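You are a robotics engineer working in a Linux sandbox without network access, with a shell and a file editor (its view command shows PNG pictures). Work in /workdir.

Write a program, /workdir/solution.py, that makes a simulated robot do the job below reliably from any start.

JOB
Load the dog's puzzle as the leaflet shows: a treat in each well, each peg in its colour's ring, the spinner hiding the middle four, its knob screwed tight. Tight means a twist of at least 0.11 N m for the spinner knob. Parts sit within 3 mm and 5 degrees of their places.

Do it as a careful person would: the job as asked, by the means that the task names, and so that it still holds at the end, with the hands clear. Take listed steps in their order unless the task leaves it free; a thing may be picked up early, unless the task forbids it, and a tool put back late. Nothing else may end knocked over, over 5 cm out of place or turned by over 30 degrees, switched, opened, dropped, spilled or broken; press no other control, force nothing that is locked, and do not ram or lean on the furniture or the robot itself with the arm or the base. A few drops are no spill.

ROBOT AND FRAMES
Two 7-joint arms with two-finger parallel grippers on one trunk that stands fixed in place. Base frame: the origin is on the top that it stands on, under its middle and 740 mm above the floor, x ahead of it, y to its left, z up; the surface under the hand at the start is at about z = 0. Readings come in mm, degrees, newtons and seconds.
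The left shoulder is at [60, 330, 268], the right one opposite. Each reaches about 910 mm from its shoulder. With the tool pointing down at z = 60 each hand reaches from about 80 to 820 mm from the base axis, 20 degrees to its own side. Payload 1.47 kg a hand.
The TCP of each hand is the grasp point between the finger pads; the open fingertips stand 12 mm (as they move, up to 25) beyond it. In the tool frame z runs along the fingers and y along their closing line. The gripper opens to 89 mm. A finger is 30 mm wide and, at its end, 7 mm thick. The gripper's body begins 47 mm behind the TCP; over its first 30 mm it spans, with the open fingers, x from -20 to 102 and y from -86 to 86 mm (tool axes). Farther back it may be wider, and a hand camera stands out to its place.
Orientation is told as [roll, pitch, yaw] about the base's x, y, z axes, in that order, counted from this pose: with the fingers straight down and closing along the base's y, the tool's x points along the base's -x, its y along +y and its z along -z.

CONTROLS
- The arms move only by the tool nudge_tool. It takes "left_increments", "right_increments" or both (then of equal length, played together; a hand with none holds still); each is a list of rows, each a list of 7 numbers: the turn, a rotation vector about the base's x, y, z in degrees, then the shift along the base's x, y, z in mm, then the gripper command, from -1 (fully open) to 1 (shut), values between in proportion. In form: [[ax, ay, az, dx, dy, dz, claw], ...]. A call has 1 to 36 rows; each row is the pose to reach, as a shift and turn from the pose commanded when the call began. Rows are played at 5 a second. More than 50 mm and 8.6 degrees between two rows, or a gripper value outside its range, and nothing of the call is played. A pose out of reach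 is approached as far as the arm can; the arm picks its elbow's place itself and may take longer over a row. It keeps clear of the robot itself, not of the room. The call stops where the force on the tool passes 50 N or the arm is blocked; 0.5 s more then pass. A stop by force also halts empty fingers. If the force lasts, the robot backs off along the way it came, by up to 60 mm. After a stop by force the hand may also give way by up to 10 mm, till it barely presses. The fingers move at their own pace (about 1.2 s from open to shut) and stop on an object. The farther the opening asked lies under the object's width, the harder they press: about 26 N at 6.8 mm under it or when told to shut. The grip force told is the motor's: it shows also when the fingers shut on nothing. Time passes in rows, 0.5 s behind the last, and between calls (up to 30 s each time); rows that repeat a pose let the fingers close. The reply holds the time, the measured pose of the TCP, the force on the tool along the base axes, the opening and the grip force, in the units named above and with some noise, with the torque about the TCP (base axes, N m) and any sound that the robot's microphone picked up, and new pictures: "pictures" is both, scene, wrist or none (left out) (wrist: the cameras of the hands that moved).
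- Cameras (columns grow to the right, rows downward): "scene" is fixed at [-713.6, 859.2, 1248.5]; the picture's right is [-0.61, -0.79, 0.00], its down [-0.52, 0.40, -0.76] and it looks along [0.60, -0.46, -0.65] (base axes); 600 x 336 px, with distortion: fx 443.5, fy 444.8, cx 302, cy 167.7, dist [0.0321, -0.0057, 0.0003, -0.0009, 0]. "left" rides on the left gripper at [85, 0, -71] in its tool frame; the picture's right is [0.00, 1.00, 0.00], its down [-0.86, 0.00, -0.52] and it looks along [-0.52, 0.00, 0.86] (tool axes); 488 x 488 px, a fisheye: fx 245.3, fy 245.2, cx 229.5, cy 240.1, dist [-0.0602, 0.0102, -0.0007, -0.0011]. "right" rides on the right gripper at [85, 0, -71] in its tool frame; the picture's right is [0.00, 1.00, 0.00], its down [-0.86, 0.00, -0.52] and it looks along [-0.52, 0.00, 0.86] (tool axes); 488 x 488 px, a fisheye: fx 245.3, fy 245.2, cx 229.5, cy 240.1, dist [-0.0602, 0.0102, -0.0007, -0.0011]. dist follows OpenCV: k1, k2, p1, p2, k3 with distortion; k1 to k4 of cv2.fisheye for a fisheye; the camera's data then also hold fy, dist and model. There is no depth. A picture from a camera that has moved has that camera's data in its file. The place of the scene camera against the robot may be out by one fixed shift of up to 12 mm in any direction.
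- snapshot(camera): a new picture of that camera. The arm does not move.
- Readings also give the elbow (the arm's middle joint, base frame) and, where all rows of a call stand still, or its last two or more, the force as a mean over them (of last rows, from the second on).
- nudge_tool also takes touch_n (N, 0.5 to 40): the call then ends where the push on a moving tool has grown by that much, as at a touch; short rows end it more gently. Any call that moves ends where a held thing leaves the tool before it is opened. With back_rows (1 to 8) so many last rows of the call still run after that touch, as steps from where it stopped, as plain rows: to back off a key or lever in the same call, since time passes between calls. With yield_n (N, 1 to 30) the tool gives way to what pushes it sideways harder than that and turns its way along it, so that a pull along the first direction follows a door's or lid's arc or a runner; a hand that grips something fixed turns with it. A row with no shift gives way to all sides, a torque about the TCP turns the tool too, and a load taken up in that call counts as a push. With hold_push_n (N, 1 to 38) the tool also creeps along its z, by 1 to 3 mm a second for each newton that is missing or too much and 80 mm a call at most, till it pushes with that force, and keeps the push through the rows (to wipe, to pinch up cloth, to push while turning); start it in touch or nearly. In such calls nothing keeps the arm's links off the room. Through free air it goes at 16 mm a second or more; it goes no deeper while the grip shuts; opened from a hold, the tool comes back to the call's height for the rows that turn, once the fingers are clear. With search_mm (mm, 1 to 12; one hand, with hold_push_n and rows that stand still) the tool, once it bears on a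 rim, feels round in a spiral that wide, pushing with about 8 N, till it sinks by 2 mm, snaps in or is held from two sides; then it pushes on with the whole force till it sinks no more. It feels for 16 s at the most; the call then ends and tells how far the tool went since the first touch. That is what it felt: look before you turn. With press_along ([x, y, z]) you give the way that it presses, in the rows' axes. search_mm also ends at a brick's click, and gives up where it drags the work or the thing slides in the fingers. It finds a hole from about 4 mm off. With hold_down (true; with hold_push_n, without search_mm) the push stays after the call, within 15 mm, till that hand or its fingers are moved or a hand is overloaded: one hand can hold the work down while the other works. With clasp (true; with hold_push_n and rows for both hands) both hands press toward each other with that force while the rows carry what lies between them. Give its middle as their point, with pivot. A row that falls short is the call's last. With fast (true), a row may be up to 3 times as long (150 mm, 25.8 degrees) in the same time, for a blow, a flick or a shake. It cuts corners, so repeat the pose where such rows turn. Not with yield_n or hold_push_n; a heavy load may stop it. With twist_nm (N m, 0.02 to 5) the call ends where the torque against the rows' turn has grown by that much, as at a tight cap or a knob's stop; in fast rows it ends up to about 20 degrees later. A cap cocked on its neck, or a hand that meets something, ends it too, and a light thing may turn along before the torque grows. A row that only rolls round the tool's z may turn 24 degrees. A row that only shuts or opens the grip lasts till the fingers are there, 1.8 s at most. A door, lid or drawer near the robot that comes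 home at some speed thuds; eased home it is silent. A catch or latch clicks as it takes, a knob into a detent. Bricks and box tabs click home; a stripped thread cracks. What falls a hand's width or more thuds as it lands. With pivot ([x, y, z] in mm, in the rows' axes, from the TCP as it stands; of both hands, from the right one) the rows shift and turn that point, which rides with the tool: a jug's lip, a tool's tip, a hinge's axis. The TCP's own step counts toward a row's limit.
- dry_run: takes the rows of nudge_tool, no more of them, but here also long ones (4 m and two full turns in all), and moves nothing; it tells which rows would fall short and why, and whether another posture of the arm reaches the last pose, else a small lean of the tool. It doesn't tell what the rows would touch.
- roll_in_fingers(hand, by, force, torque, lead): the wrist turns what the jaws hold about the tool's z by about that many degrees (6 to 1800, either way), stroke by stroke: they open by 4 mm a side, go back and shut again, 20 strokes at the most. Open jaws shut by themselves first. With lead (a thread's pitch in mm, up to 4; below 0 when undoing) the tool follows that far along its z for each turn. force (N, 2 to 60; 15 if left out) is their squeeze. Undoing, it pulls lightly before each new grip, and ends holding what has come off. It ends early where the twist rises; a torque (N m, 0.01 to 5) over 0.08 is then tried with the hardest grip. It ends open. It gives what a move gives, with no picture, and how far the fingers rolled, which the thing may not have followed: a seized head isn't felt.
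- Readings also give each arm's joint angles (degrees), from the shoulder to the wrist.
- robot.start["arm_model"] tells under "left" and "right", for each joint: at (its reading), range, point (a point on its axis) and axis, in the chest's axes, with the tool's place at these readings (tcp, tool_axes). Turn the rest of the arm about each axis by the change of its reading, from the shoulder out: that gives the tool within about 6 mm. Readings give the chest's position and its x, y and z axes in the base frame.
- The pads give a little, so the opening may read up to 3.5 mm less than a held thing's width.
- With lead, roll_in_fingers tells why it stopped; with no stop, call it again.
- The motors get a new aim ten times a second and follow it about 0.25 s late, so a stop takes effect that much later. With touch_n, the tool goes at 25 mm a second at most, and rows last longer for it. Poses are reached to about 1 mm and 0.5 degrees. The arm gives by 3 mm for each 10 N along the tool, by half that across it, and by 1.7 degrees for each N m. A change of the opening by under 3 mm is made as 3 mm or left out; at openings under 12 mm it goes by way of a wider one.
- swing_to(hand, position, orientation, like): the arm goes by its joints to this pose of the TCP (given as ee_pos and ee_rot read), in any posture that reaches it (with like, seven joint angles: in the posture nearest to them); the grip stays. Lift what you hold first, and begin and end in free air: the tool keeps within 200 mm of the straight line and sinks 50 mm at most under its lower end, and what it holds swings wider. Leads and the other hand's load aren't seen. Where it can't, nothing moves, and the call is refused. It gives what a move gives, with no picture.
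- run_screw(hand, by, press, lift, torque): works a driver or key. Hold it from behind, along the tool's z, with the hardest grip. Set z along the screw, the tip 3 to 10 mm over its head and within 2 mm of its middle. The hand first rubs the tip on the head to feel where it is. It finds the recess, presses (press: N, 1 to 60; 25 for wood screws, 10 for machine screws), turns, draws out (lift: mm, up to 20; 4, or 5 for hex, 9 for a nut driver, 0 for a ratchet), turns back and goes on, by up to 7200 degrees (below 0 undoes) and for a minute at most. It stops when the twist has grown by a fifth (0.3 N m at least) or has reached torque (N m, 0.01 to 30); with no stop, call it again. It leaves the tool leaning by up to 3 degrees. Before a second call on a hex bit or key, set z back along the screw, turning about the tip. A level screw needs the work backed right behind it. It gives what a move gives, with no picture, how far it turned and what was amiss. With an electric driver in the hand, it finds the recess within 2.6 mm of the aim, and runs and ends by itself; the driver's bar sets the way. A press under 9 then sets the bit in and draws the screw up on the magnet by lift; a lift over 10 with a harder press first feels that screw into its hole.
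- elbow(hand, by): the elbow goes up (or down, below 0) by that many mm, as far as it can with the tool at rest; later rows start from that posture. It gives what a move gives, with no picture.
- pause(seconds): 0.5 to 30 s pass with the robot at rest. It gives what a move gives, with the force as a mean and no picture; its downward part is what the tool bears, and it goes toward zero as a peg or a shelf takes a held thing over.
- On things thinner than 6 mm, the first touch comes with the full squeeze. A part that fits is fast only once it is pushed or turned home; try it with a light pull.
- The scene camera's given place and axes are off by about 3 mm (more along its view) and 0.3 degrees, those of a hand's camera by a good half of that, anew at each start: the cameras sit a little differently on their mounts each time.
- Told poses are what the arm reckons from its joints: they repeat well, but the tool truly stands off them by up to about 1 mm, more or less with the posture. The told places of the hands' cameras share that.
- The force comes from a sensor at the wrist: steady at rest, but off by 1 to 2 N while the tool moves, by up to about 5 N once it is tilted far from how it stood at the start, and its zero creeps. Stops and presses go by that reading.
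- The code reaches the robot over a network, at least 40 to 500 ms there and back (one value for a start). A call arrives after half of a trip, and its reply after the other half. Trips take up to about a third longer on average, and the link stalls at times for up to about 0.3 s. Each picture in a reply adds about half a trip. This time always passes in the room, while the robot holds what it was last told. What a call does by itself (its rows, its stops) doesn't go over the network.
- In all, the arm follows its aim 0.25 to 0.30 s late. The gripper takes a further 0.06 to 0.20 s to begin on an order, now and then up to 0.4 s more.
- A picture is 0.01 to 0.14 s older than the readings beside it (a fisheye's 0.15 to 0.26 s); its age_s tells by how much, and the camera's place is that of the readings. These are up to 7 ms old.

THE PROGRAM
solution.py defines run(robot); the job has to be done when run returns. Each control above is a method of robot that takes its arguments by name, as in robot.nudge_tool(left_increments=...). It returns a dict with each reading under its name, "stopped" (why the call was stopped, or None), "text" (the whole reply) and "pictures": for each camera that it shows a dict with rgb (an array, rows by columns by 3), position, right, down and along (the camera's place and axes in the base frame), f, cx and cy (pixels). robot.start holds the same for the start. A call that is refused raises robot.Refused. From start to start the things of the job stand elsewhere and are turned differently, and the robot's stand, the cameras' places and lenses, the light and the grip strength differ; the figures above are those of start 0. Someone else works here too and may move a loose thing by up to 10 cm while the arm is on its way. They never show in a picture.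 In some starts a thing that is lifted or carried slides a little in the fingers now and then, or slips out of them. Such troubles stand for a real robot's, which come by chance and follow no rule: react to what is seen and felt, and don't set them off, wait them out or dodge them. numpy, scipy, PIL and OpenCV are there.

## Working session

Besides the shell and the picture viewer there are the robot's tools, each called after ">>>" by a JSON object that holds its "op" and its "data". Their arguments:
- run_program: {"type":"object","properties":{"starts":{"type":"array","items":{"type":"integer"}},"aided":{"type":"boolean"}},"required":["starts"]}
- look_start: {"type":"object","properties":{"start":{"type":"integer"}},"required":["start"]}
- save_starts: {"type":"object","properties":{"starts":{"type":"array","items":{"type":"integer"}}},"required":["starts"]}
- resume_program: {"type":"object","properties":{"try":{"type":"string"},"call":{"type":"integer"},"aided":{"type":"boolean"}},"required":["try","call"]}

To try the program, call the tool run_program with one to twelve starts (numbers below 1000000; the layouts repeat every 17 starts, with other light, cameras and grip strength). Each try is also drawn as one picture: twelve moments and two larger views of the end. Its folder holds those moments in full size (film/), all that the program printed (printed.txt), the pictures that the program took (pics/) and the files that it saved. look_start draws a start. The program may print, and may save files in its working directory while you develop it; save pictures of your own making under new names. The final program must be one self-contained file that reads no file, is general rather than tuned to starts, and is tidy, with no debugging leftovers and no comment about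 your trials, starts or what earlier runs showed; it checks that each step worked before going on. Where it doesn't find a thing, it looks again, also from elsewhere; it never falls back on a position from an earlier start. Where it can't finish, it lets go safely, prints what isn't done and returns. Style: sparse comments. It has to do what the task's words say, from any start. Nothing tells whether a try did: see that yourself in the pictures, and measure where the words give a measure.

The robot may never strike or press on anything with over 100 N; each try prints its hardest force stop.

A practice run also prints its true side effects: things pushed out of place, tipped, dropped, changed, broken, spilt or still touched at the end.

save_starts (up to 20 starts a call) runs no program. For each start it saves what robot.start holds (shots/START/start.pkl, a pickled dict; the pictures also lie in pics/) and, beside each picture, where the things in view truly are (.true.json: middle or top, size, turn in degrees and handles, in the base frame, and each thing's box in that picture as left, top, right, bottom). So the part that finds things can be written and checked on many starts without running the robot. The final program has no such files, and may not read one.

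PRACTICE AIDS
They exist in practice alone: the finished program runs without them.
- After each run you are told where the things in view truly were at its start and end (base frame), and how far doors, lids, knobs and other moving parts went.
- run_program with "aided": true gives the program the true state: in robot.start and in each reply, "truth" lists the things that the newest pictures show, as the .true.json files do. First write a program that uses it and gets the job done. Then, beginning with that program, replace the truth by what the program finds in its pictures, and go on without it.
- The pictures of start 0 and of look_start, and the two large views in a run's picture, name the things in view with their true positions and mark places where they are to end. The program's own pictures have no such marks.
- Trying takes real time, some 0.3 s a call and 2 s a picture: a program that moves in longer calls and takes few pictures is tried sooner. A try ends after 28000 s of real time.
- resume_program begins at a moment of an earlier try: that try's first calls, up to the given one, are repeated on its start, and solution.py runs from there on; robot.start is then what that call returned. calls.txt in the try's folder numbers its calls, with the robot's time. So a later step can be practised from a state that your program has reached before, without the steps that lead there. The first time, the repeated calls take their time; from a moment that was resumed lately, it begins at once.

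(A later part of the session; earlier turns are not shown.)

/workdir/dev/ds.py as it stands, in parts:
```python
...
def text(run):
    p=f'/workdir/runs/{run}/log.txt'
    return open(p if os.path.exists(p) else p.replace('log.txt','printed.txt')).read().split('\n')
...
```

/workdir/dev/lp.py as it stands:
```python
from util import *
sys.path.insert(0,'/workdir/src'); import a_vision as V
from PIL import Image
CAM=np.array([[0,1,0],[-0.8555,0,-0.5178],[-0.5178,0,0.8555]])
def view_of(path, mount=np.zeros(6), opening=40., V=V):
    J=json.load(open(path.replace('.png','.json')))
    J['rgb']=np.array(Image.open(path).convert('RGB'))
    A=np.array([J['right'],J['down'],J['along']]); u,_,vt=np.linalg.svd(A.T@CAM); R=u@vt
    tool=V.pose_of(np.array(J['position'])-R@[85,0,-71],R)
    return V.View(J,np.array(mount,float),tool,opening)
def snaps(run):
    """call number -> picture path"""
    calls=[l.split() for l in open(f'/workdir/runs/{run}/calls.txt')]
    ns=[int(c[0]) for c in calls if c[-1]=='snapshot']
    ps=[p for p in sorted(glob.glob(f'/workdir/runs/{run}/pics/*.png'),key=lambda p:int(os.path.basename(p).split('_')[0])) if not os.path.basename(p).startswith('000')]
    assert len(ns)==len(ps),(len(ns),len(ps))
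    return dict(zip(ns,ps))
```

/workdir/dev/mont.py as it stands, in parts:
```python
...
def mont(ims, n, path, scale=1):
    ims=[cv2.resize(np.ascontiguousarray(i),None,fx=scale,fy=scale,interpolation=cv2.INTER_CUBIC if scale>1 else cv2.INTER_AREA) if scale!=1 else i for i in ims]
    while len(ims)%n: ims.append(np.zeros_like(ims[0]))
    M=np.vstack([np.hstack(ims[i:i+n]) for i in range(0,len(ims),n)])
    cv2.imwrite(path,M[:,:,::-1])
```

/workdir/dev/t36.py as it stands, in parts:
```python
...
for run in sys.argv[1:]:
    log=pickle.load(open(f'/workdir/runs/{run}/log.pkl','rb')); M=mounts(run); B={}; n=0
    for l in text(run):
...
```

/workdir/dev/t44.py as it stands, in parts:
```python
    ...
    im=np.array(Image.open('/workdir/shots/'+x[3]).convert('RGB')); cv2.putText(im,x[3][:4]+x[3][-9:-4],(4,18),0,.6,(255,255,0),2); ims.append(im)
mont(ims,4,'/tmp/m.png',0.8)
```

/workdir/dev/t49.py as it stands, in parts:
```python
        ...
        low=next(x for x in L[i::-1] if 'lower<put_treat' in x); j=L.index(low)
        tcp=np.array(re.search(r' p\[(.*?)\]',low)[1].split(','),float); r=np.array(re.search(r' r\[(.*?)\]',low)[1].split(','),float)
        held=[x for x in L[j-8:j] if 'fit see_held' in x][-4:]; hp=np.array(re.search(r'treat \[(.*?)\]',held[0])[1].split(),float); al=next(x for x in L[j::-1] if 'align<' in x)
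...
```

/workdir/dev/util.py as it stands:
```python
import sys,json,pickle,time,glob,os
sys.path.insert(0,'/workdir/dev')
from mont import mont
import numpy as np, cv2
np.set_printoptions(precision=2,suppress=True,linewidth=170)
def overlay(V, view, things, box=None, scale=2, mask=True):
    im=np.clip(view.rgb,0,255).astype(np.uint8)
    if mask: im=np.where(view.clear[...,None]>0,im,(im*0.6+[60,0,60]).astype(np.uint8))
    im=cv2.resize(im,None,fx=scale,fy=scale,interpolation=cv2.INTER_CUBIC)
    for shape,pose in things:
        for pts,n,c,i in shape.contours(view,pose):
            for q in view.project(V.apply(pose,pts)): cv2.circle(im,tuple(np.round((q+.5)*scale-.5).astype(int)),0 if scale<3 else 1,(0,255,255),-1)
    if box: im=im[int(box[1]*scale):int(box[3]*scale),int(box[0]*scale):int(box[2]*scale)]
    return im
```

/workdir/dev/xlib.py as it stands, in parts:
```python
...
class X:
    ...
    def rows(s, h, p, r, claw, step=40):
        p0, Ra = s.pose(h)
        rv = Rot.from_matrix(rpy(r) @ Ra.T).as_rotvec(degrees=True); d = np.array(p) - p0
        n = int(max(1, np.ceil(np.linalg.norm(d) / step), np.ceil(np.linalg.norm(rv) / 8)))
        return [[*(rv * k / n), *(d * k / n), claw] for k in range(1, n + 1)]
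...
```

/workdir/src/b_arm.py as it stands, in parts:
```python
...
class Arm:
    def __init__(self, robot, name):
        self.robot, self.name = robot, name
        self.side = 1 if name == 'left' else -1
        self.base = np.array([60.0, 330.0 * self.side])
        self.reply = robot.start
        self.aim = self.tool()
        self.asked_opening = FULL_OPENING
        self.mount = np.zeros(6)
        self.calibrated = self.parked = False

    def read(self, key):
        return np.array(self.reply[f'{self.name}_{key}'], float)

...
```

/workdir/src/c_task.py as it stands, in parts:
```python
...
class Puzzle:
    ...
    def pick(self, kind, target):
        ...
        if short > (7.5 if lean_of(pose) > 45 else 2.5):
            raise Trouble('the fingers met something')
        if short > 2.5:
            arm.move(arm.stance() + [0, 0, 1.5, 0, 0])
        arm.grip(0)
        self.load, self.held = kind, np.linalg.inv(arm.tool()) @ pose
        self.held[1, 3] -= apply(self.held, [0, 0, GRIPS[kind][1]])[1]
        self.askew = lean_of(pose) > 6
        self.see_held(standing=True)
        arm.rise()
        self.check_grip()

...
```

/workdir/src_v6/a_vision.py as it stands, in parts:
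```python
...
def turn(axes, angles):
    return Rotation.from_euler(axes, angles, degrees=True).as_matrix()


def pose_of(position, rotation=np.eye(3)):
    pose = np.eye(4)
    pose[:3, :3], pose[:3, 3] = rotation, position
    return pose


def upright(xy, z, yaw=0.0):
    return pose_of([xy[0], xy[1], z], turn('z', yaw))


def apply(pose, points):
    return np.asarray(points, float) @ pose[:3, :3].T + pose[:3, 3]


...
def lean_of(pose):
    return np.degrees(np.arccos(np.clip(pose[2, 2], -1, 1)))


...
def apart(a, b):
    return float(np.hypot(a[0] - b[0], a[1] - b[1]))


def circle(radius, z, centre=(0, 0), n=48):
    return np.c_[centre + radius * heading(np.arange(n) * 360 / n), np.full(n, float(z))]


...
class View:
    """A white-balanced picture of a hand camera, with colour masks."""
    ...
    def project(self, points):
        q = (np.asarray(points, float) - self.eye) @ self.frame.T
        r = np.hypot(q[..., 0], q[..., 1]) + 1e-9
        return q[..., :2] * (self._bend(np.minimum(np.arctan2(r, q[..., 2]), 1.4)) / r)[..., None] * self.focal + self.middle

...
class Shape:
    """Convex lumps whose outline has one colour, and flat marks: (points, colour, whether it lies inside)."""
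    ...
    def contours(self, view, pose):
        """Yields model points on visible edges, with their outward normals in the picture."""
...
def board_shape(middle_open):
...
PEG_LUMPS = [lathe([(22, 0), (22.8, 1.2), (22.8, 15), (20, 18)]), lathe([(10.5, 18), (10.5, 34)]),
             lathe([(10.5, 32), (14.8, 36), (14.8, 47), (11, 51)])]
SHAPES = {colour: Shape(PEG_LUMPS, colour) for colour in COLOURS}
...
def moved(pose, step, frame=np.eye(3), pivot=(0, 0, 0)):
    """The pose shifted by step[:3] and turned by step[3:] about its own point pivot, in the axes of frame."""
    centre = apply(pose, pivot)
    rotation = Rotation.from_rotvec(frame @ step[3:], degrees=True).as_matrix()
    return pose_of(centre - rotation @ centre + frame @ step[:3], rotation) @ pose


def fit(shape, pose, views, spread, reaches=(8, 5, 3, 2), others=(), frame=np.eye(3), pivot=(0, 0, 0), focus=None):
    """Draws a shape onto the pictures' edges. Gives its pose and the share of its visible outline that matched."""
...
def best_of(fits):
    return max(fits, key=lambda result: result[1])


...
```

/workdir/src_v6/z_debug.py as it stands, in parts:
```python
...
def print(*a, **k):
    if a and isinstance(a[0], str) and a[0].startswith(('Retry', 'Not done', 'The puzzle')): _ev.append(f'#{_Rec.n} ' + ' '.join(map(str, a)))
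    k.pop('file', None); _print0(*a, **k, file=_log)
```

```bash
cd /workdir && sed -n 300,335p src/a_vision.py; sed -n 486,562p src/a_vision.py
```

```text
        weighted = jacobian.T * (weights / (1 + (r / scale) ** 2))
        x = x - np.linalg.solve(weighted @ jacobian + np.diag(spread ** -2.0), weighted @ r + x / spread ** 2)
    return x


def moved(pose, step, frame=np.eye(3), pivot=(0, 0, 0)):
    """The pose shifted by step[:3] and turned by step[3:] about its own point pivot, in the axes of frame."""
    centre = apply(pose, pivot)
    rotation = Rotation.from_rotvec(frame @ step[3:], degrees=True).as_matrix()
    return pose_of(centre - rotation @ centre + frame @ step[:3], rotation) @ pose


def fit(shape, pose, views, spread, reaches=(8, 5, 3, 2), others=(), frame=np.eye(3), pivot=(0, 0, 0), focus=None):
    """Draws a shape onto the pictures' edges. Gives its pose and the share of its visible outline that matched."""
    spread, step = np.maximum(np.array(spread, float), 1e-3), np.zeros(6)
    hidden = [view.cover(others, 3) for view in views]
    for reach in reaches:
        edges = [find_edges(v, shape, moved(pose, step, frame, pivot), reach, h) for v, h in zip(views, hidden)]
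        points = np.vstack([e[0] for e in edges])
        if len(points) < 10:
            return pose, 0.0

        def misses(x):
            at = moved(pose, x, frame, pivot)
            return np.concatenate([edge_misses(v, at, e) for v, e in zip(views, edges)])
        weights = 1.0 if focus is None else 0.1 + 1 / (1 + (np.linalg.norm(points[:, :2] - focus, axis=1) / 70) ** 4)
        step = solve(misses, step, spread, 0.3 * reach, weights)
    return moved(pose, step, frame, pivot), float(np.sum(abs(misses(step)) < 1.2) / max(sum(e[3] for e in edges), 25))


def best_of(fits):
    return max(fits, key=lambda result: result[1])


def spot_board(view, middle_open, others=()):
    """Finds the board anywhere in a picture, from pairs of its coloured rings. Gives its pose or None."""
    return [pose for _, pose in sorted(found, key=lambda entry: entry[0])]


def stray_points(kind, views, board):
    """Points near which the middle of a fallen part may be."""
    points = []
    for view in views:
        if kind in ('treat', 'knob'):
            points += [np.r_[xy, floor + 10] for floor in (0, BOARD_TOP) for _, xy in spot_rounds(view, kind, floor)
                       if on_board(board, xy) == (floor > 0)]
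            continue
        for centre, blob in view.blobs(SHAPES[kind].colour, 150, 9):
            ray, blur = np.array([view.on_level(centre, z) for z in range(5, 100, 3)]), 0.35 * np.sqrt(blob.sum())
            depth = sum(other.sample(cv2.GaussianBlur(other.mask(SHAPES[kind].colour), (0, 0), blur), other.project(ray))
                        for other in views if other is not view)
            if np.max(depth) > 0.4:
                points.append(ray[np.argmax(depth)])
    groups = [[q for q in points if np.linalg.norm(q - p) < 14] for p in points if in_workspace(p)]
    distinct = []
    for point in (np.mean(group, 0) for group in sorted(groups, key=len, reverse=True) if len(group) > 1):
        if all(np.linalg.norm(point - other) > 14 for other in distinct):
            distinct.append(point)
    return distinct


def fit_stray(kind, point, views, others):
    """The pose of a part with its middle near this point, in any attitude, and how well it matches."""
    shape = SHAPES[kind]
    middle, leans = STRAY_GUESSES[kind]
    pivot, spin = np.array([0, 0, middle]), SYMMETRY.get(kind, 0)
    rotations = [turn('zyz', [twist, lean, azimuth]) for lean in leans for azimuth in range(0, 360 if lean % 180 else 1, 45)
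                 for twist in range(0, spin or 1, 30)]
    spread = (10, 10, 10, 25, 25, 25)
    rough = [fit(shape, pose_of(point - r @ pivot, r), views, spread, (9, 5, 3), others, pivot=pivot) for r in rotations]
    return best_of(fit(shape, pose, views, spread, (5, 3, 2), others, pivot=pivot)
                   for pose, _ in sorted(rough, key=lambda result: -result[1])[:4])


def can_rest(kind, pose, board):
    """Tells whether a part could lie so on the table or on the board, and stand out from it."""
    middle, (bottom, top) = apply(pose, [0, 0, STRAY_GUESSES[kind][0]]), SHAPES[kind].levels(pose)
    if kind not in ('treat', 'knob'):
        return bottom > -3
    if not on_board(board, middle):
        return -3 < bottom < TRAY_FLOOR + 3
    if min(apart(middle, well) for well in apply(board, np.c_[WELLS, np.zeros(8)])) < 12:
        return top > BOARD_TOP + 4 and bottom < LEDGE + 3
    return bottom > BOARD_TOP - 2.5 and abs(wrap(lean_of(pose), 90)) < 8


def find_stray(kind, views, board, others, columns):
    """The pose of a fallen part, or None. What stands in the (x, y, radius, top) columns is known."""
    points = [point for point in stray_points(kind, views, board)
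              if kind not in ('treat', 'knob') or all(apart(point, c) > c[2] or point[2] > c[3] for c in columns)]
    fits = [fit_stray(kind, point, views, others) for point in points[:10]]
    pose, match = best_of([(None, 0)] + [(pose, match) for pose, match in fits if can_rest(kind, pose, board)])
    if match < 0.71:
        return None
    if kind == 'treat' and lean_of(pose) > 90:
        pose = pose @ pose_of([0, 0, SHAPES[kind].height], turn('x', 180))
    return pose if lean_of(pose) > 6 else upright(pose[:2, 3], pose[2, 3], yaw_of(pose))


def find_in_well(views, well, others):
    """The pose of the treat that lies, leans or stands on edge in the well at this point, or None."""
    shape, pivot = SHAPES['treat'], np.array([0, 0, 8.0])
    flat, flat_match = fit(shape, upright(well, PIT_FLOOR), views, (4, 4, 0, 0, 0, 0), others=others)
    guesses = [pose_of(np.r_[well, PIT_FLOOR + 13.5] + turn('yz', [lean, azimuth]) @ [0, 0, shift - 8], turn('yz', [lean, azimuth]))
               for lean, shift in ((42, 0), (62, 0), (90, 0), (90, 6)) for azimuth in range(0, 360, 30)]
    pose, match = best_of(fit(shape, guess, views, (3, 3, 1, 10, 10, 10), (5, 3, 2), others, pivot=pivot) for guess in guesses)
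    if flat_match > 0.5 and (flat_match > match - 0.05 or abs(pose[2, 2]) > 0.92):
        return upright(flat[:2, 3], PIT_FLOOR)
    # A treat on edge shows little outline, but catches more light than the bottom of the well.
    top = apply(pose, pivot) + [0, 0, 12]
    light = np.median([np.median(view.sample(view.val, view.project(circle(3, top[2], top[:2])))) /
                       (np.median(view.sample(view.val, view.project(circle(36, BOARD_TOP, well)))) + 1) for view in views])
    return pose if match > 0.4 and match + light > 1.1 else None
```

```bash
cd /workdir && cat > dev/rp.py <<'E'
"""replay helper: views of see_held / measure calls of pegs"""
from lp import *
import re, pickle
np.set_printoptions(precision=2, suppress=True, linewidth=200)
def nums(s): return np.array([float(x) for x in re.findall(r'-?\d+\.?\d*(?:e-?\d+)?', s)])
def events(run):
    S=snaps(run); L=pickle.load(open(f'/workdir/runs/{run}/log.pkl','rb'))
    mounts={'left':np.zeros(6),'right':np.zeros(6)}; n=0; hand='left'; last=None; board=None
    for l in open(f'/workdir/runs/{run}/log.txt'):
        m=re.match(r'#(\d+) t\S+ (\w)',l)
        if m:
            n=int(m.group(1)); hand={'l':'left','r':'right'}[m.group(2)]
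            if 'lower' in l and 'insert' in l: yield ('lower',None,n,None,nums(re.search(r' p\[(.*?)\]',l).group(1)),None,None)
            continue
        if l.strip().startswith('calibrate'): mounts[hand]=nums(l)[:6]; continue
        m=re.match(r'\s+fit (\w+) (\w+) \[(.*?)\] yaw (\S+) lean (\S+) d.* m(\S+)',l)
        if not m: continue
        if m.group(1)=='refine': board=V.upright(nums(m.group(3))[:2],0,float(m.group(4)))
        if m.group(1) in('see_held','measure') and m.group(2) in V.COLOURS and last!=(n,m.group(1)):
            last=(n,m.group(1)); k=min(c for c in S if c>n); R=L[k][2]
            J=json.load(open(S[k].replace('.png','.json'))); J['rgb']=np.array(Image.open(S[k]).convert('RGB'))
            tool=V.pose_of(R[hand+'_ee_pos'],V.turn('xyz',R[hand+'_ee_rot'])@V.TOOL_DOWN)
            yield (m.group(1),m.group(2),k,V.View(J,mounts[hand],tool,R[hand+'_opening']),nums(m.group(3)),float(m.group(5)),board)
E
cat > dev/t52.py <<'E'
from rp import *
for run in sys.argv[1:]:
    held=None; row=''
    for what,kind,k,view,p,lean,board in events(run):
        if what=='see_held':
            shape=V.SHAPES[kind]
            if held is None:
                if lean>1 or abs(p[2])>0.1: continue
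                held=np.linalg.inv(view.tool)@V.upright(p[:2],p[2]); row=f'{run} {kind:6s}'
            y=view.tool[:3,1]; frame=np.c_[np.cross(y,[0,0,1]),y,[0,0,1]]
            pose=view.tool@held
            q,m=V.best_of(V.fit(shape,V.moved(pose,np.array([0,0,0,0,a,0.]),frame,(0,0,41.5)),[view],(0.5,0.5,1,0,10,0),(5,3,2),frame=frame,pivot=(0,0,41.5)) for a in(0,))
            ax=frame.T@q[:3,2]; d=frame.T@(q[:3,3]-pose[:3,3])
            row+=f' | L{np.degrees(np.arcsin(ax[0])):+.1f} fx{d[0]:+.1f} z{d[2]:+.1f} m{m:.2f}'
        elif what=='lower' and held is not None: row+=f' >{p[2]:.0f}'
        elif what=='measure': print(row); held=None; row=''
E
cd dev && python3 t52.py 029_start11 028_start43 028_start45 029_start49 028_start46 028_start48 2>&1 | cut -c1-330
```

```text
Traceback (most recent call last):
  File "/workdir/dev/t52.py", line 4, in <module>
    for what,kind,k,view,p,lean,board in events(run):
                                         ~~~~~~^^^^^
  File "/workdir/dev/rp.py", line 22, in events
    tool=V.pose_of(R[hand+'_ee_pos'],V.turn('xyz',R[hand+'_ee_rot'])@V.TOOL_DOWN)
                   ~^^^^^^^^^^^^^^^^
KeyError: 'right_ee_pos'
```

```bash
cd /workdir/dev && python3 - <<'E'
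import pickle
L=pickle.load(open('/workdir/runs/029_start11/log.pkl','rb'))
for k in (316,317,318,330,341,357,368): print(k,L[k][0],[x for x in L[k][2].keys()][:8], L[k][2].get('stopped'), '||', L[k][2]['text'][:0])
E
sed -i "s/k=min(c for c in S if c>n); R=L\[k\]\[2\]/k=min(c for c in S if c>n); R=L[n][2]/" rp.py; python3 t52.py 029_start11 028_start43 028_start45 029_start49 028_start46 028_start48 2>&1 | cut -c1-330
```

```text
316 nudge_tool ['stopped', 'text', 't', 'left_ee_pos', 'left_ee_rot', 'left_force', 'left_mean force', 'left_ft_torque'] None || 
317 snapshot ['stopped', 'text', 'taken', 'pictures'] None || 
318 nudge_tool ['stopped', 'text', 't', 'left_ee_pos', 'left_ee_rot', 'left_force', 'left_ft_torque', 'left_opening'] None || 
330 nudge_tool ['stopped', 'text', 't', 'left_ee_pos', 'left_ee_rot', 'left_force', 'left_mean force', 'left_ft_torque'] stopped in row 3 (right hand): it sank and bears again, or is held from two sides; the commanded pose is now the measured one || 
341 nudge_tool ['stopped', 'text', 't', 'left_ee_pos', 'left_ee_rot', 'left_force', 'left_mean force', 'left_ft_torque'] None || 
357 nudge_tool ['stopped', 'text', 't', 'left_ee_pos', 'left_ee_rot', 'left_force', 'left_mean force', 'left_ft_torque'] None || 
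368 nudge_tool ['stopped', 'text', 't', 'left_ee_pos', 'left_ee_rot', 'left_force', 'left_mean force', 'left_ft_torque'] None || 
029_start11 blue   | L+0.6 fx-0.4 z+0.3 m0.96 | L-1.2 fx+0.9 z+0.3 m0.66 | L-1.7 fx+1.4 z+0.6 m0.62 >86 | L-0.4 fx+0.2 z-0.3 m0.40 | L-1.5 fx+1.0 z+0.4 m0.66 >87 | L+6.1 fx-4.2 z+2.5 m0.57 >83 | L+5.8 fx-3.7 z+2.4 m0.57 | L+8.5 fx-5.8 z+2.7 m0.42 >86 | L+4.9 fx-3.3 z+1.3 m0.15 | L+0.1 fx+0.0 z+0.0 m0.00 | L+7.6 fx-5.3 z+1.0 m0.1
029_start11 green  | L-0.4 fx+0.5 z-0.3 m0.92 | L+1.8 fx-1.2 z-0.5 m0.93 | L+2.0 fx-1.7 z-0.2 m0.82 >77
029_start11 yellow | L+0.2 fx-0.2 z+0.1 m0.98 | L-2.8 fx+2.2 z-0.0 m0.69 | L-2.5 fx+1.7 z+0.0 m0.67 >78
029_start11 red    | L+0.2 fx-0.1 z+0.1 m1.00 | L+3.4 fx-3.0 z-1.6 m0.93 | L+3.6 fx-2.9 z-1.7 m0.77 >78
028_start43 blue   | L+0.3 fx-0.2 z+0.2 m0.84 | L+1.8 fx-1.4 z-0.8 m0.93 | L+3.1 fx-2.4 z-1.1 m0.76 >86 | L+2.1 fx-1.6 z-0.8 m0.82 >78
028_start43 green  | L+0.3 fx-0.2 z+0.2 m1.00 | L+0.1 fx-0.0 z+0.4 m0.87 | L+0.0 fx+0.0 z+0.3 m0.60 >78
028_start43 yellow | L+0.2 fx-0.2 z+0.1 m1.00 | L-1.7 fx+1.3 z+1.2 m0.95 | L-0.9 fx+0.7 z+0.8 m0.89 >78
028_start43 red    | L+0.0 fx-0.0 z+0.0 m0.98 | L-1.1 fx+1.0 z+0.8 m0.92 | L-1.1 fx+1.1 z+1.0 m0.90 >78
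028_start45 blue   | L+0.1 fx-0.0 z+0.0 m0.94 | L-1.7 fx+1.3 z+0.6 m0.79 | L-0.7 fx+0.5 z+0.7 m0.81 >78
028_start45 green  | L-0.5 fx+0.3 z-0.1 m0.91 | L+0.5 fx-0.3 z+0.0 m0.91 | L+0.9 fx-0.7 z+0.2 m0.84 >85 | L+0.6 fx-0.1 z-0.1 m0.78 >77
028_start45 yellow | L+0.2 fx-0.1 z+0.2 m0.83 | L-1.4 fx+1.0 z+0.4 m0.98 | L-1.2 fx+0.9 z+0.7 m0.94 >78
028_start45 red    | L-0.3 fx+0.2 z-0.1 m1.00 | L+1.0 fx-0.9 z-0.3 m0.65 | L+0.8 fx-0.7 z-0.4 m0.59 >77
029_start49 blue   | L+0.3 fx-0.2 z+0.2 m0.98 | L-0.6 fx+0.4 z+0.9 m0.84 | L-0.3 fx+0.2 z+0.5 m0.91 >78
029_start49 green  | L+0.2 fx-0.2 z+0.1 m1.00 | L+2.6 fx-2.0 z-0.6 m0.95 | L+2.5 fx-1.9 z-0.7 m0.84 >77
029_start49 yellow | L+0.2 fx-0.1 z+0.1 m0.96 | L-1.7 fx+1.0 z+0.9 m0.94 | L-1.4 fx+0.8 z+0.8 m0.92 >87 | L-0.9 fx+0.8 z+0.9 m0.94 | L-1.1 fx+1.0 z+1.0 m0.92 >78
029_start49 red    | L-0.1 fx+0.1 z-0.0 m0.85 | L-1.2 fx+0.7 z+0.5 m0.91 | L-0.8 fx+0.4 z+0.3 m0.91 >77
028_start46 blue   | L+0.2 fx-0.1 z+0.1 m0.76 | L-0.4 fx+0.4 z-0.2 m0.64 | L-0.3 fx+0.3 z+0.1 m0.63 >78
028_start46 green  | L-0.1 fx+0.1 z-0.1 m0.96 | L+0.1 fx-0.2 z-0.1 m0.68 | L-0.1 fx+0.0 z+0.0 m0.46 >78
028_start46 yellow | L+0.2 fx-0.1 z+0.1 m0.98 | L-0.4 fx+0.1 z+0.2 m0.62 | L-0.8 fx+0.7 z+0.2 m0.64 >78
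028_start46 red    | L-0.2 fx+0.1 z-0.1 m1.00 | L+2.6 fx-1.9 z+0.7 m0.74 | L+1.9 fx-1.5 z-0.5 m0.82 >78
028_start48 blue   | L+0.3 fx-0.1 z-0.1 m0.72 | L+1.9 fx-1.6 z-0.4 m0.77 | L+0.6 fx-0.7 z-0.7 m0.66 >77
028_start48 green  | L-0.1 fx+0.0 z-0.0 m1.00 | L-1.1 fx+0.9 z+0.5 m0.92 | L-0.4 fx+0.4 z+0.5 m0.89 >78
028_start48 yellow | L-0.0 fx+0.1 z-0.1 m0.98 | L+3.7 fx-2.8 z-0.1 m0.68 | L+3.1 fx-2.5 z-0.7 m0.62 >78
028_start48 red    | L-0.3 fx+0.2 z-0.2 m0.98 | L-3.0 fx+2.4 z+1.6 m0.96 | L-2.3 fx+1.9 z+1.7 m0.94 >78
```

```bash
cd /workdir/dev && cat > t53.py <<'E'
from rp import *
ims=[]
for run,kd in (('029_start11','red'),('028_start48','red'),('029_start11','blue'),('028_start43','blue')):
    held=None; c=0
    for what,kind,k,view,p,lean,board in events(run):
        if what=='see_held' and kind==kd and c<3:
            c+=1
            if held is None: held=np.linalg.inv(view.tool)@V.upright(p[:2],p[2])
            im=np.clip(view.rgb*1.4,0,255).astype(np.uint8)[200:350,170:290]; im=cv2.resize(im,None,fx=3,fy=3,interpolation=cv2.INTER_CUBIC)
            for pts,_,_,_ in V.SHAPES[kind].contours(view,view.tool@held):
                for q in view.project(V.apply(view.tool@held,pts)): cv2.circle(im,(int((q[0]-170+.5)*3),int((q[1]-200+.5)*3)),1,(255,255,255),-1)
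            cv2.putText(im,f'{run[4:]} #{k}',(4,18),0,.6,(255,255,0),2); ims.append(im)
mont(ims,6,'/tmp/m.png',1)
E
python3 t53.py
```

```text
(no output)
```

View /tmp/m.png

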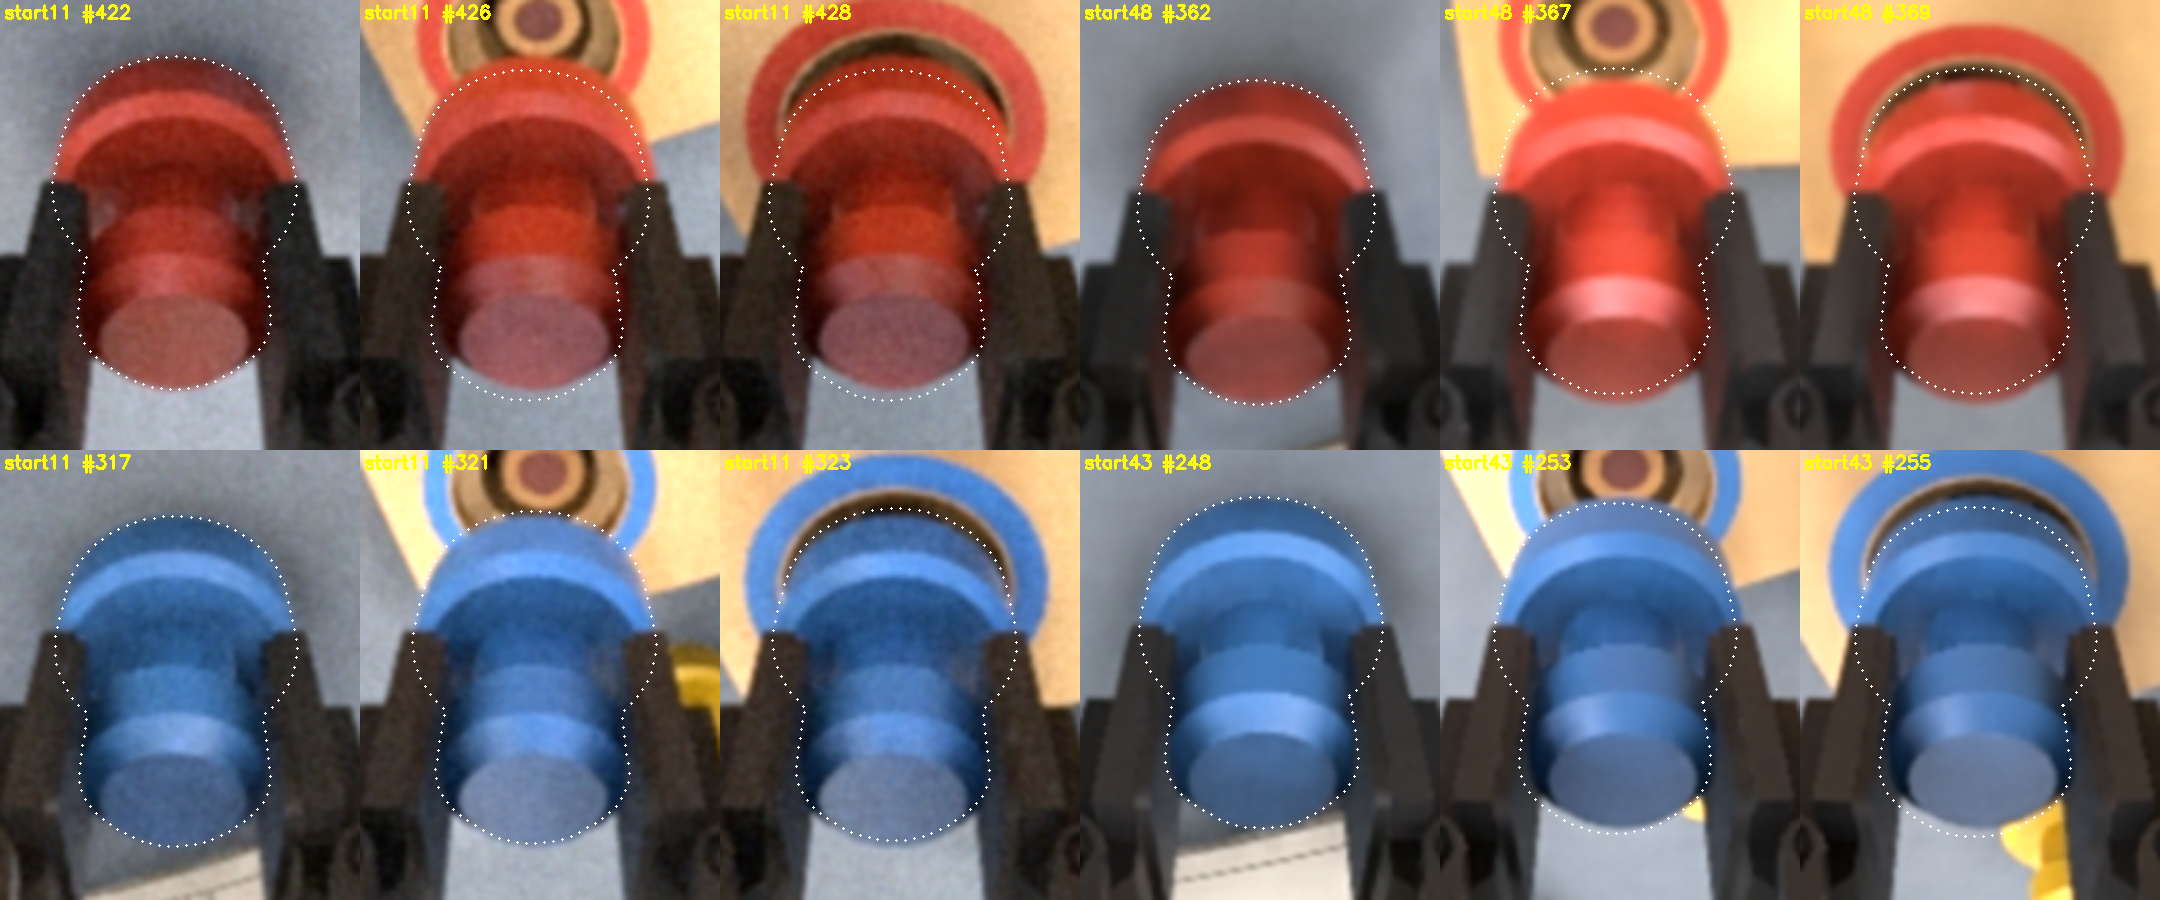

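```bash
cd /workdir/dev && cat > t54.py <<'E'
from rp import *
from scipy.spatial.transform import Rotation as Ro
for run in sys.argv[1:]:
    L=pickle.load(open(f'/workdir/runs/{run}/log.pkl','rb'))
    last=L[0][2]; rows={'left':[],'right':[]}
    def rel(R,P,h):
        tool=V.pose_of(R[h+'_ee_pos'],V.turn('xyz',R[h+'_ee_rot'])@V.TOOL_DOWN)
        A=np.array([P['right'],P['down'],P['along']],float); u,_,vt=np.linalg.svd(A); A=u@vt
        return np.r_[V.apply(np.linalg.inv(tool),P['position']), Ro.from_matrix(tool[:3,:3].T@A.T@CAM).as_rotvec(degrees=True)]
    for h in rows: print(run,h,'start',rel(last,last['pictures'][h],h))
    print({k:v for k,v in L[0][2]['pictures']['left'].items() if k!='rgb'})
    prev=None
    for i,(n,k,R) in enumerate(L[1:],1):
        if not isinstance(R,dict): continue
        if n=='snapshot': h=k['camera']; rows[h].append(np.r_[rel(last,R['pictures'][h],h),i])
        elif 'left_ee_pos' in R: last=R
    for h,r in rows.items():
        r=np.array(r); print(h,len(r),'mean',r[:,:6].mean(0),'std',r[:,:6].std(0),'max',abs(r[:,:6]-r[:,:6].mean(0)).max(0))
    for x in rows['right'][-8:]: print(x)
    print([ (k,v) for k,v in L[int(x[6])][2].items() if k!='pictures'])
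E
python3 t54.py 029_start11 | cut -c1-600
```

```text
029_start11 left start [ 84.2    0.2  -70.7   -0.02   0.03  -0.05]
029_start11 right start [ 86.    -0.8  -70.4    0.05   0.02  -0.03]
{'position': array([374.6, -61.5, 298.9]), 'right': array([-0.,  1.,  0.]), 'down': array([0.86, 0.  , 0.52]), 'along': array([ 0.52,  0.  , -0.86]), 'f': 245.3, 'cx': 229.5, 'cy': 240.1, 'fy': 245.2, 'dist': array([-0.06,  0.01, -0.  , -0.  ]), 'model': 'fisheye', 'age_s': 0.206}
left 3 mean [ 84.08  -0.17 -70.94  -0.05   0.03  -0.03] std [0.03 0.35 0.24 0.05 0.02 0.04] max [0.04 0.43 0.33 0.06 0.02 0.04]
right 109 mean [ 84.96  -0.56 -70.46  -0.02   0.05  -0.04] std [0.9  0.73 0.24 0.05 0.04 0.04] max [1.55 2.   0.99 0.15 0.1  0.1 ]
[ 83.48   0.04 -70.1    0.12  -0.01  -0.03 413.  ]
[ 84.01  -0.64 -70.65  -0.03   0.02  -0.04 416.  ]
[ 83.76  -0.01 -70.45  -0.02   0.09  -0.05 419.  ]
[ 83.7   -0.22 -70.6    0.04   0.1   -0.06 422.  ]
[ 86.48   0.9  -70.25   0.01   0.02  -0.06 426.  ]
[ 86.29   0.64 -70.15   0.02   0.06  -0.03 428.  ]
[ 85.72   1.27 -71.05  -0.03   0.04  -0.03 432.  ]
[ 86.36   0.47 -70.4   -0.     0.07  -0.09 436.  ]
[('stopped', None), ('text', 'taken'), ('taken', '')]
```

```bash
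cd /workdir/dev && cat > t55.py <<'E'
from rp import *
from scipy.spatial.transform import Rotation as Ro
for run in sys.argv[1:]:
    L=pickle.load(open(f'/workdir/runs/{run}/log.pkl','rb'))
    last=L[0][2]; rows={'left':[],'right':[]}
    def rel(R,P,h):
        tool=V.pose_of(R[h+'_ee_pos'],V.turn('xyz',R[h+'_ee_rot'])@V.TOOL_DOWN)
        A=np.array([P['right'],P['down'],P['along']],float); u,_,vt=np.linalg.svd(A); A=u@vt
        return np.r_[P['position']-V.apply(tool,[85,0,-71]), Ro.from_matrix(A.T@CAM@tool[:3,:3].T).as_rotvec(degrees=True)],tool
    for i,(n,k,R) in enumerate(L[1:],1):
        if not isinstance(R,dict): continue
        if n=='snapshot': h=k['camera']; rows[h].append(rel(last,R['pictures'][h],h))
        elif 'left_ee_pos' in R: last=R
    for h,r in rows.items():
        if len(r)<8: continue
        d=np.array([x[0] for x in r]); 
        A=np.vstack([np.c_[np.eye(3),t[:3,:3]] for _,t in r]); x=np.linalg.lstsq(A,d[:,:3].ravel(),rcond=None)[0]
        print(run,h,len(r),'start',rel(L[0][2],L[0][2]['pictures'][h],h)[0][:3],'base mean',d.mean(0),'std',d.std(0),'| lsq base,tool',x,'res',(A@x-d[:,:3].ravel()).std().round(2))
E
python3 t55.py 029_start11 029_start7 028_start43 028_start45 028_start46 028_start48 028_start52| cut -c1-600; grep -h calibrate\ \( ../runs/028_start4[3568]/log.txt ../runs/029_start11/log.txt; sed -n 361,383p ../src/a_vision.py
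```

```text
029_start11 right 109 start [-1.  -0.8 -0.6] base mean [-1.04 -0.72 -0.53  0.03 -0.01  0.04] std [0.21 0.23 0.23 0.05 0.06 0.04] | lsq base,tool [-1.01 -0.73 -0.13  0.05 -0.04  0.4 ] res 0.22
029_start7 right 94 start [-0.8 -1.  -0.9] base mean [-0.66 -0.93 -0.52 -0.02  0.13  0.09] std [0.19 0.21 0.2  0.05 0.05 0.03] | lsq base,tool [-0.67 -0.91  9.37  0.06 -0.01  9.89] res 0.19
028_start43 left 59 start [-0.78  0.53  0.25] base mean [-0.76  0.38 -0.1  -0.04  0.02  0.06] std [0.16 0.15 0.16 0.04 0.05 0.03] | lsq base,tool [-0.76  0.38 -0.13  0.03  0.01 -0.03] res 0.16
028_start43 right 37 start [ 1.2 -0.1 -0.7] base mean [ 1.22 -0.03 -0.57 -0.02  0.02  0.07] std [0.19 0.2  0.17 0.04 0.05 0.03] | lsq base,tool [ 1.23 -0.06 -1.43  0.07 -0.03 -0.86] res 0.18
028_start45 right 98 start [-0.88  0.12 -0.25] base mean [-0.84  0.09 -0.46 -0.07 -0.03 -0.04] std [0.22 0.21 0.25 0.06 0.05 0.04] | lsq base,tool [-0.82  0.09  0.1   0.07 -0.01  0.56] res 0.22
028_start46 left 82 start [ 1.  -0.1  0.3] base mean [ 0.89 -0.01 -0.12 -0.   -0.1   0.01] std [0.19 0.2  0.19 0.04 0.05 0.03] | lsq base,tool [ 0.89 -0.01  0.2   0.06  0.01  0.32] res 0.19
028_start46 right 21 start [-1.4  -0.45 -0.8 ] base mean [-1.27 -0.33 -0.59 -0.01 -0.06  0.03] std [0.15 0.25 0.19 0.05 0.04 0.05] | lsq base,tool [-1.24 -0.3  -8.07 -0.   -0.06 -7.48] res 0.2
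028_start48 left 63 start [ 0.5  -0.13 -0.2 ] base mean [ 0.6  -0.37 -0.13 -0.01  0.05 -0.05] std [0.18 0.21 0.22 0.05 0.05 0.04] | lsq base,tool [ 0.61 -0.39  0.57  0.07 -0.03  0.7 ] res 0.2
028_start48 right 41 start [-1.4  0.1 -0.5] base mean [-0.98  0.22 -0.52 -0.01  0.06 -0.04] std [0.25 0.21 0.14 0.05 0.04 0.03] | lsq base,tool [-0.95  0.21 -0.08  0.12 -0.07  0.43] res 0.19
028_start52 left 65 start [ 0.6 -0.3 -0.1] base mean [ 0.82 -0.22 -0.12  0.04  0.01  0.03] std [0.22 0.24 0.26 0.05 0.06 0.04] | lsq base,tool [ 0.82 -0.25 -0.03 -0.01 -0.06  0.09] res 0.24
028_start52 right 39 start [-1.02 -0.2  -0.75] base mean [-1.12 -0.06 -0.49  0.03  0.02  0.04] std [0.26 0.19 0.2  0.06 0.05 0.04] | lsq base,tool [-1.11 -0.08 -0.02  0.12 -0.03  0.47] res 0.21
   calibrate (array([ 0.13, -0.65, -0.95, -0.02, -0.1 , -0.16]), np.float64(0.9760956175298805))
   calibrate (array([-0.32,  2.46, -1.53, -0.17,  0.  , -0.02]), np.float64(0.997134670487106))
   calibrate (array([ 1.2 , -0.48, -2.7 ,  0.12, -0.01, -0.03]), np.float64(0.9812889812889813))
   calibrate (array([-0.51,  1.26,  1.78,  0.06,  0.08, -0.08]), np.float64(0.9799196787148594))
   calibrate (array([ 1.23, -0.9 , -2.46,  0.07, -0.09, -0.12]), np.float64(0.8872180451127819))
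   calibrate (array([ 1.37,  1.05, -2.64, -0.11, -0.05, -0.15]), np.float64(0.9752380952380952))
   calibrate (array([-0.03, -0.16, -4.03,  0.06,  0.31,  0.09]), np.float64(0.9971181556195965))
   calibrate (array([ 0.99,  1.68, -0.7 ,  0.02,  0.05, -0.  ]), np.float64(0.9854166666666667))

def ring_shares(view, board):
    """How much of each colour is seen in the ring round each corner well."""
    return np.array([[np.prod(view.share(colour, apply(board, circle(28.5, BOARD_TOP, well)))) for well in CORNER_WELLS]
                     for colour in COLOURS])


def calibrate(views, board, middle_open):
    """How the camera truly sits on its hand, from views of the board at different turns."""
    shape, nothing = board_shape(middle_open), np.zeros(views[0].clear.shape)
    spread = np.r_[2, 2, 2, 0.3, 0.3, 0.3, 9, 9, 3, np.full(3 * len(views), 0.04)]

    def poses(x):
        for view, slack in zip(views, x[9:].reshape(-1, 3)):
            view.set_mount(x[:6])
            yield view, moved(board, np.r_[slack + [x[6], x[7], 0], 0, 0, x[8]])
    x = np.zeros(len(spread))
    for reach in (10, 6, 3, 2):
        edges = [find_edges(view, shape, pose, reach, nothing) for view, pose in poses(x)]
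        x = solve(lambda y: np.concatenate([edge_misses(*vp, e) for vp, e in zip(poses(y), edges)]), x, spread, 0.3 * reach)
    misses = [abs(edge_misses(*vp, e)) < 1 for vp, e in zip(poses(x), edges)]
    return x[:6], min(m.sum() / max(e[3], 50) for m, e in zip(misses, edges))
```

```bash
cd /workdir/dev && python3 - <<'E'
s=open('rp.py').read()
s=s.replace("            yield (m.group(1),m.group(2),k,V.View","            J['position']=V.apply(tool,[85,0,-71])+[0,0,{'left':-0.1,'right':-0.5}[hand]]\n            yield (m.group(1),m.group(2),k,V.View")
open('rp.py','w').write(s)
s=open('t52.py').read()
s=s.replace("held=np.linalg.inv(view.tool)@V.upright(p[:2],p[2]);","held=np.linalg.inv(view.tool)@V.fit(shape,V.upright(p[:2],p[2]),[view],(3,3,0,0,0,0))[0];")
open('t52.py','w').write(s)
E
python3 t52.py 029_start11 028_start43 028_start45 029_start49 028_start46 028_start48 2>&1 | cut -c1-130
```

```text
029_start11 blue   | L+0.5 fx-0.3 z+0.3 m0.96 | L+0.5 fx-0.4 z+0.2 m0.69 | L+0.7 fx-0.5 z+0.2 m0.65 >86 | L+2.8 fx-2.1 z-0.2 m0.43
029_start11 green  | L-0.6 fx+0.5 z-0.3 m0.92 | L+0.1 fx+0.2 z-0.2 m0.95 | L-0.2 fx+0.1 z-0.0 m0.89 >77
029_start11 yellow | L+0.3 fx-0.2 z+0.1 m1.00 | L+0.3 fx-0.2 z-0.8 m0.71 | L+0.2 fx-0.3 z-0.7 m0.69 >78
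029_start11 red    | L+0.1 fx-0.1 z+0.0 m1.00 | L-0.1 fx-0.1 z+0.2 m0.96 | L+0.4 fx-0.2 z+0.1 m0.82 >78
028_start43 blue   | L+0.3 fx-0.2 z+0.2 m0.84 | L+0.3 fx-0.1 z+0.0 m0.93 | L+0.5 fx-0.2 z+0.2 m0.77 >86 | L+0.3 fx-0.1 z+0.4 m0.79
028_start43 green  | L+0.4 fx-0.3 z+0.2 m1.00 | L+0.6 fx-0.5 z+0.1 m0.87 | L+1.0 fx-0.7 z+0.4 m0.56 >78
028_start43 yellow | L+0.5 fx-0.4 z+0.3 m0.98 | L+0.7 fx-0.6 z+0.3 m0.96 | L+1.0 fx-0.8 z+0.3 m0.91 >78
028_start43 red    | L+0.3 fx-0.2 z+0.2 m1.00 | L+0.5 fx-0.3 z+0.2 m0.91 | L+0.8 fx-0.5 z+0.2 m0.94 >78
028_start45 blue   | L+0.1 fx-0.1 z+0.0 m0.94 | L+0.1 fx-0.2 z-0.1 m0.83 | L+0.3 fx-0.3 z-0.1 m0.80 >78
028_start45 green  | L-0.3 fx+0.3 z-0.1 m0.91 | L+0.6 fx-0.4 z-0.1 m0.92 | L+0.7 fx-0.6 z+0.0 m0.81 >85 | L+0.8 fx-0.3 z-0.2 m0.82
028_start45 yellow | L-0.0 fx-0.0 z+0.0 m0.84 | L-0.3 fx+0.1 z+0.1 m0.98 | L-0.1 fx+0.0 z+0.1 m0.96 >78
028_start45 red    | L-0.3 fx+0.2 z-0.2 m1.00 | L-0.2 fx+0.0 z-0.2 m0.64 | L+0.4 fx-0.2 z+0.2 m0.53 >77
029_start49 blue   | L+0.3 fx-0.2 z+0.1 m0.98 | L+0.1 fx-0.1 z+0.2 m0.87 | L+0.4 fx-0.4 z+0.2 m0.91 >78
029_start49 green  | L+0.3 fx-0.2 z+0.1 m1.00 | L+0.4 fx-0.2 z+0.1 m0.95 | L+0.6 fx-0.4 z+0.2 m0.88 >77
029_start49 yellow | L+0.3 fx-0.2 z+0.2 m0.96 | L-0.0 fx-0.3 z+0.3 m0.93 | L+0.2 fx-0.4 z+0.3 m0.93 >87 | L+0.3 fx-0.2 z+0.1 m0.94
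029_start49 red    | L+0.1 fx-0.1 z+0.1 m0.85 | L+0.5 fx-0.7 z-0.4 m0.89 | L+0.7 fx-0.8 z-0.4 m0.87 >77
028_start46 blue   | L+0.3 fx-0.2 z+0.3 m0.76 | L-0.6 fx+0.5 z-0.4 m0.62 | L-0.1 fx+0.1 z-0.2 m0.60 >78
028_start46 green  | L-0.2 fx+0.1 z-0.1 m0.96 | L-0.4 fx+0.2 z-0.0 m0.66 | L+1.9 fx-1.2 z+1.6 m0.45 >78
028_start46 yellow | L+0.1 fx-0.0 z+0.0 m0.98 | L-0.3 fx-0.0 z+0.1 m0.62 | L+0.4 fx-0.2 z-0.1 m0.65 >78
028_start46 red    | L-0.0 fx+0.0 z-0.0 m1.00 | L+0.9 fx-0.6 z+0.8 m0.72 | L+0.6 fx-0.4 z-0.0 m0.81 >78
028_start48 blue   | L-0.5 fx+0.4 z-0.2 m0.74 | L-0.4 fx+0.1 z-0.2 m0.82 | L-0.5 fx+0.3 z-0.5 m0.66 >77
028_start48 green  | L-0.1 fx+0.0 z-0.0 m1.00 | L+0.0 fx-0.0 z-0.1 m0.93 | L+0.5 fx-0.3 z+0.0 m0.89 >78
028_start48 yellow | L+0.1 fx-0.0 z+0.0 m1.00 | L+1.2 fx-0.9 z+0.3 m0.68 | L+0.9 fx-0.8 z-0.1 m0.63 >78
028_start48 red    | L-0.1 fx+0.1 z-0.1 m0.98 | L-0.2 fx+0.1 z+0.0 m0.94 | L+0.3 fx-0.2 z-0.0 m0.89 >78
```

```bash
cd /workdir/dev && cat > t56.py <<'E'
from rp import *
res=[]
for run in sorted(os.path.basename(d) for p in sys.argv[1:] for d in glob.glob(f'/workdir/runs/{p}*')):
    for what,kind,k,view,p,lean,board in events(run):
        if what!='measure': continue
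        b,_=V.fit(V.board_shape(False),board,[view],(3,3,0.5,.1,.1,1),(5,3,2),others=[(V.SHAPES[kind],V.upright(p,26)),(V.SHAPES['spinner'],board@V.upright((0,0),36)),(V.SHAPES['knob'],board@V.upright((0,0),65))])
        w=min(V.apply(b,np.c_[V.CORNER_WELLS,np.full(4,26)]),key=lambda q:V.apart(q,p))
        shape=V.SHAPES[kind]
        head=V.Shape(V.PEG_LUMPS[2:],kind)
        g=V.upright(w,26)
        foot=[(V.Shape([V.circle(33,36,n=48),V.circle(33,36.1,n=48)]),V.upright(w,0))]
        q,m=V.fit(head,g,[view],(6,6,0,0,0,0),(10,6,3,2),others=foot)
        q2,m2=V.fit(shape,g,[view],(1,1,0.5,10,10,0),(10,6,3,2))
        res.append((np.linalg.norm((q-g)[:2,3]),m,V.lean_of(q2),m2,run,kind,k))
res.sort(reverse=True)
for r in res[:12]: print(np.array(r[:4]),r[4:])
a=np.array([r[:4] for r in res]); print(len(a),np.percentile(a,[0,5,50,95,100],axis=0))
print(sorted([(round(r[2],1),round(r[3],2))+r[4:] for r in res])[-8:])
E
python3 t56.py 026 028 029 2>&1 | cut -c1-400
```

```text
[1.43 0.4  1.14 0.45] ('028_start53', 'green', 273)
[1.22 0.48 1.42 0.6 ] ('026_start36', 'green', 266)
[1.19 0.4  2.22 0.31] ('028_start48', 'yellow', 353)
[1.01 0.88 0.37 0.55] ('029_start11', 'green', 390)
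[0.79 0.96 0.33 0.47] ('028_start48', 'blue', 314)
[0.74 0.88 0.63 0.52] ('028_start45', 'green', 302)
[0.65 0.44 1.29 0.43] ('028_start53', 'yellow', 293)
[0.61 0.76 0.61 0.59] ('026_start35', 'red', 308)
[0.47 0.84 0.5  0.44] ('026_start38', 'green', 276)
[0.38 0.84 1.6  0.58] ('028_start54', 'blue', 297)
[0.37 0.76 0.77 0.42] ('028_start52', 'red', 343)
[0.3  0.72 1.81 0.55] ('026_start37', 'blue', 267)
112 [[0.   0.   0.2  0.29]
 [0.   0.   0.43 0.35]
 [0.   0.   1.55 0.5 ]
 [0.69 0.76 5.05 0.68]
 [1.43 0.96 5.97 0.79]]
[(np.float64(4.8), 0.47, '026_start41', 'red', 301), (np.float64(5.0), 0.51, '026_start37', 'red', 324), (np.float64(5.1), 0.58, '026_start30', 'green', 296), (np.float64(5.4), 0.45, '026_start34', 'red', 399), (np.float64(5.4), 0.55, '026_start32', 'red', 309), (np.float64(5.5), 0.59, '026_start39', 'green', 291), (np.float64(5.6), 0.49, '026_start38', 'red', 315), (np.float64(6.0), 0.59, '029_st
```

```bash
cd /workdir/dev && cat > t57.py <<'E'
from rp import *
ims=[]
for run in ('029_start11','026_start38','026_start30'):
    for what,kind,k,view,p,lean,board in events(run):
        if what!='measure': continue
        c=view.project(p+[0,0,20]).astype(int)
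        im=np.clip(view.rgb*1.3,0,255).astype(np.uint8)[c[1]-50:c[1]+50,c[0]-50:c[0]+50]; im=cv2.resize(im,None,fx=3,fy=3,interpolation=cv2.INTER_CUBIC)
        pose=V.upright(p,26)
        for q in view.project(V.apply(pose,np.vstack([V.circle(11,51,n=20),V.circle(20,18,n=24)]))): cv2.circle(im,(int((q[0]-c[0]+50.5)*3),int((q[1]-c[1]+50.5)*3)),1,(255,255,255),-1)
        cv2.putText(im,f'{run[4:]} #{k}',(4,18),0,.6,(255,255,0),2); ims.append(im)
mont(ims,4,'/tmp/m.png',1)
E
python3 t57.py
```

```text
(no output)
```

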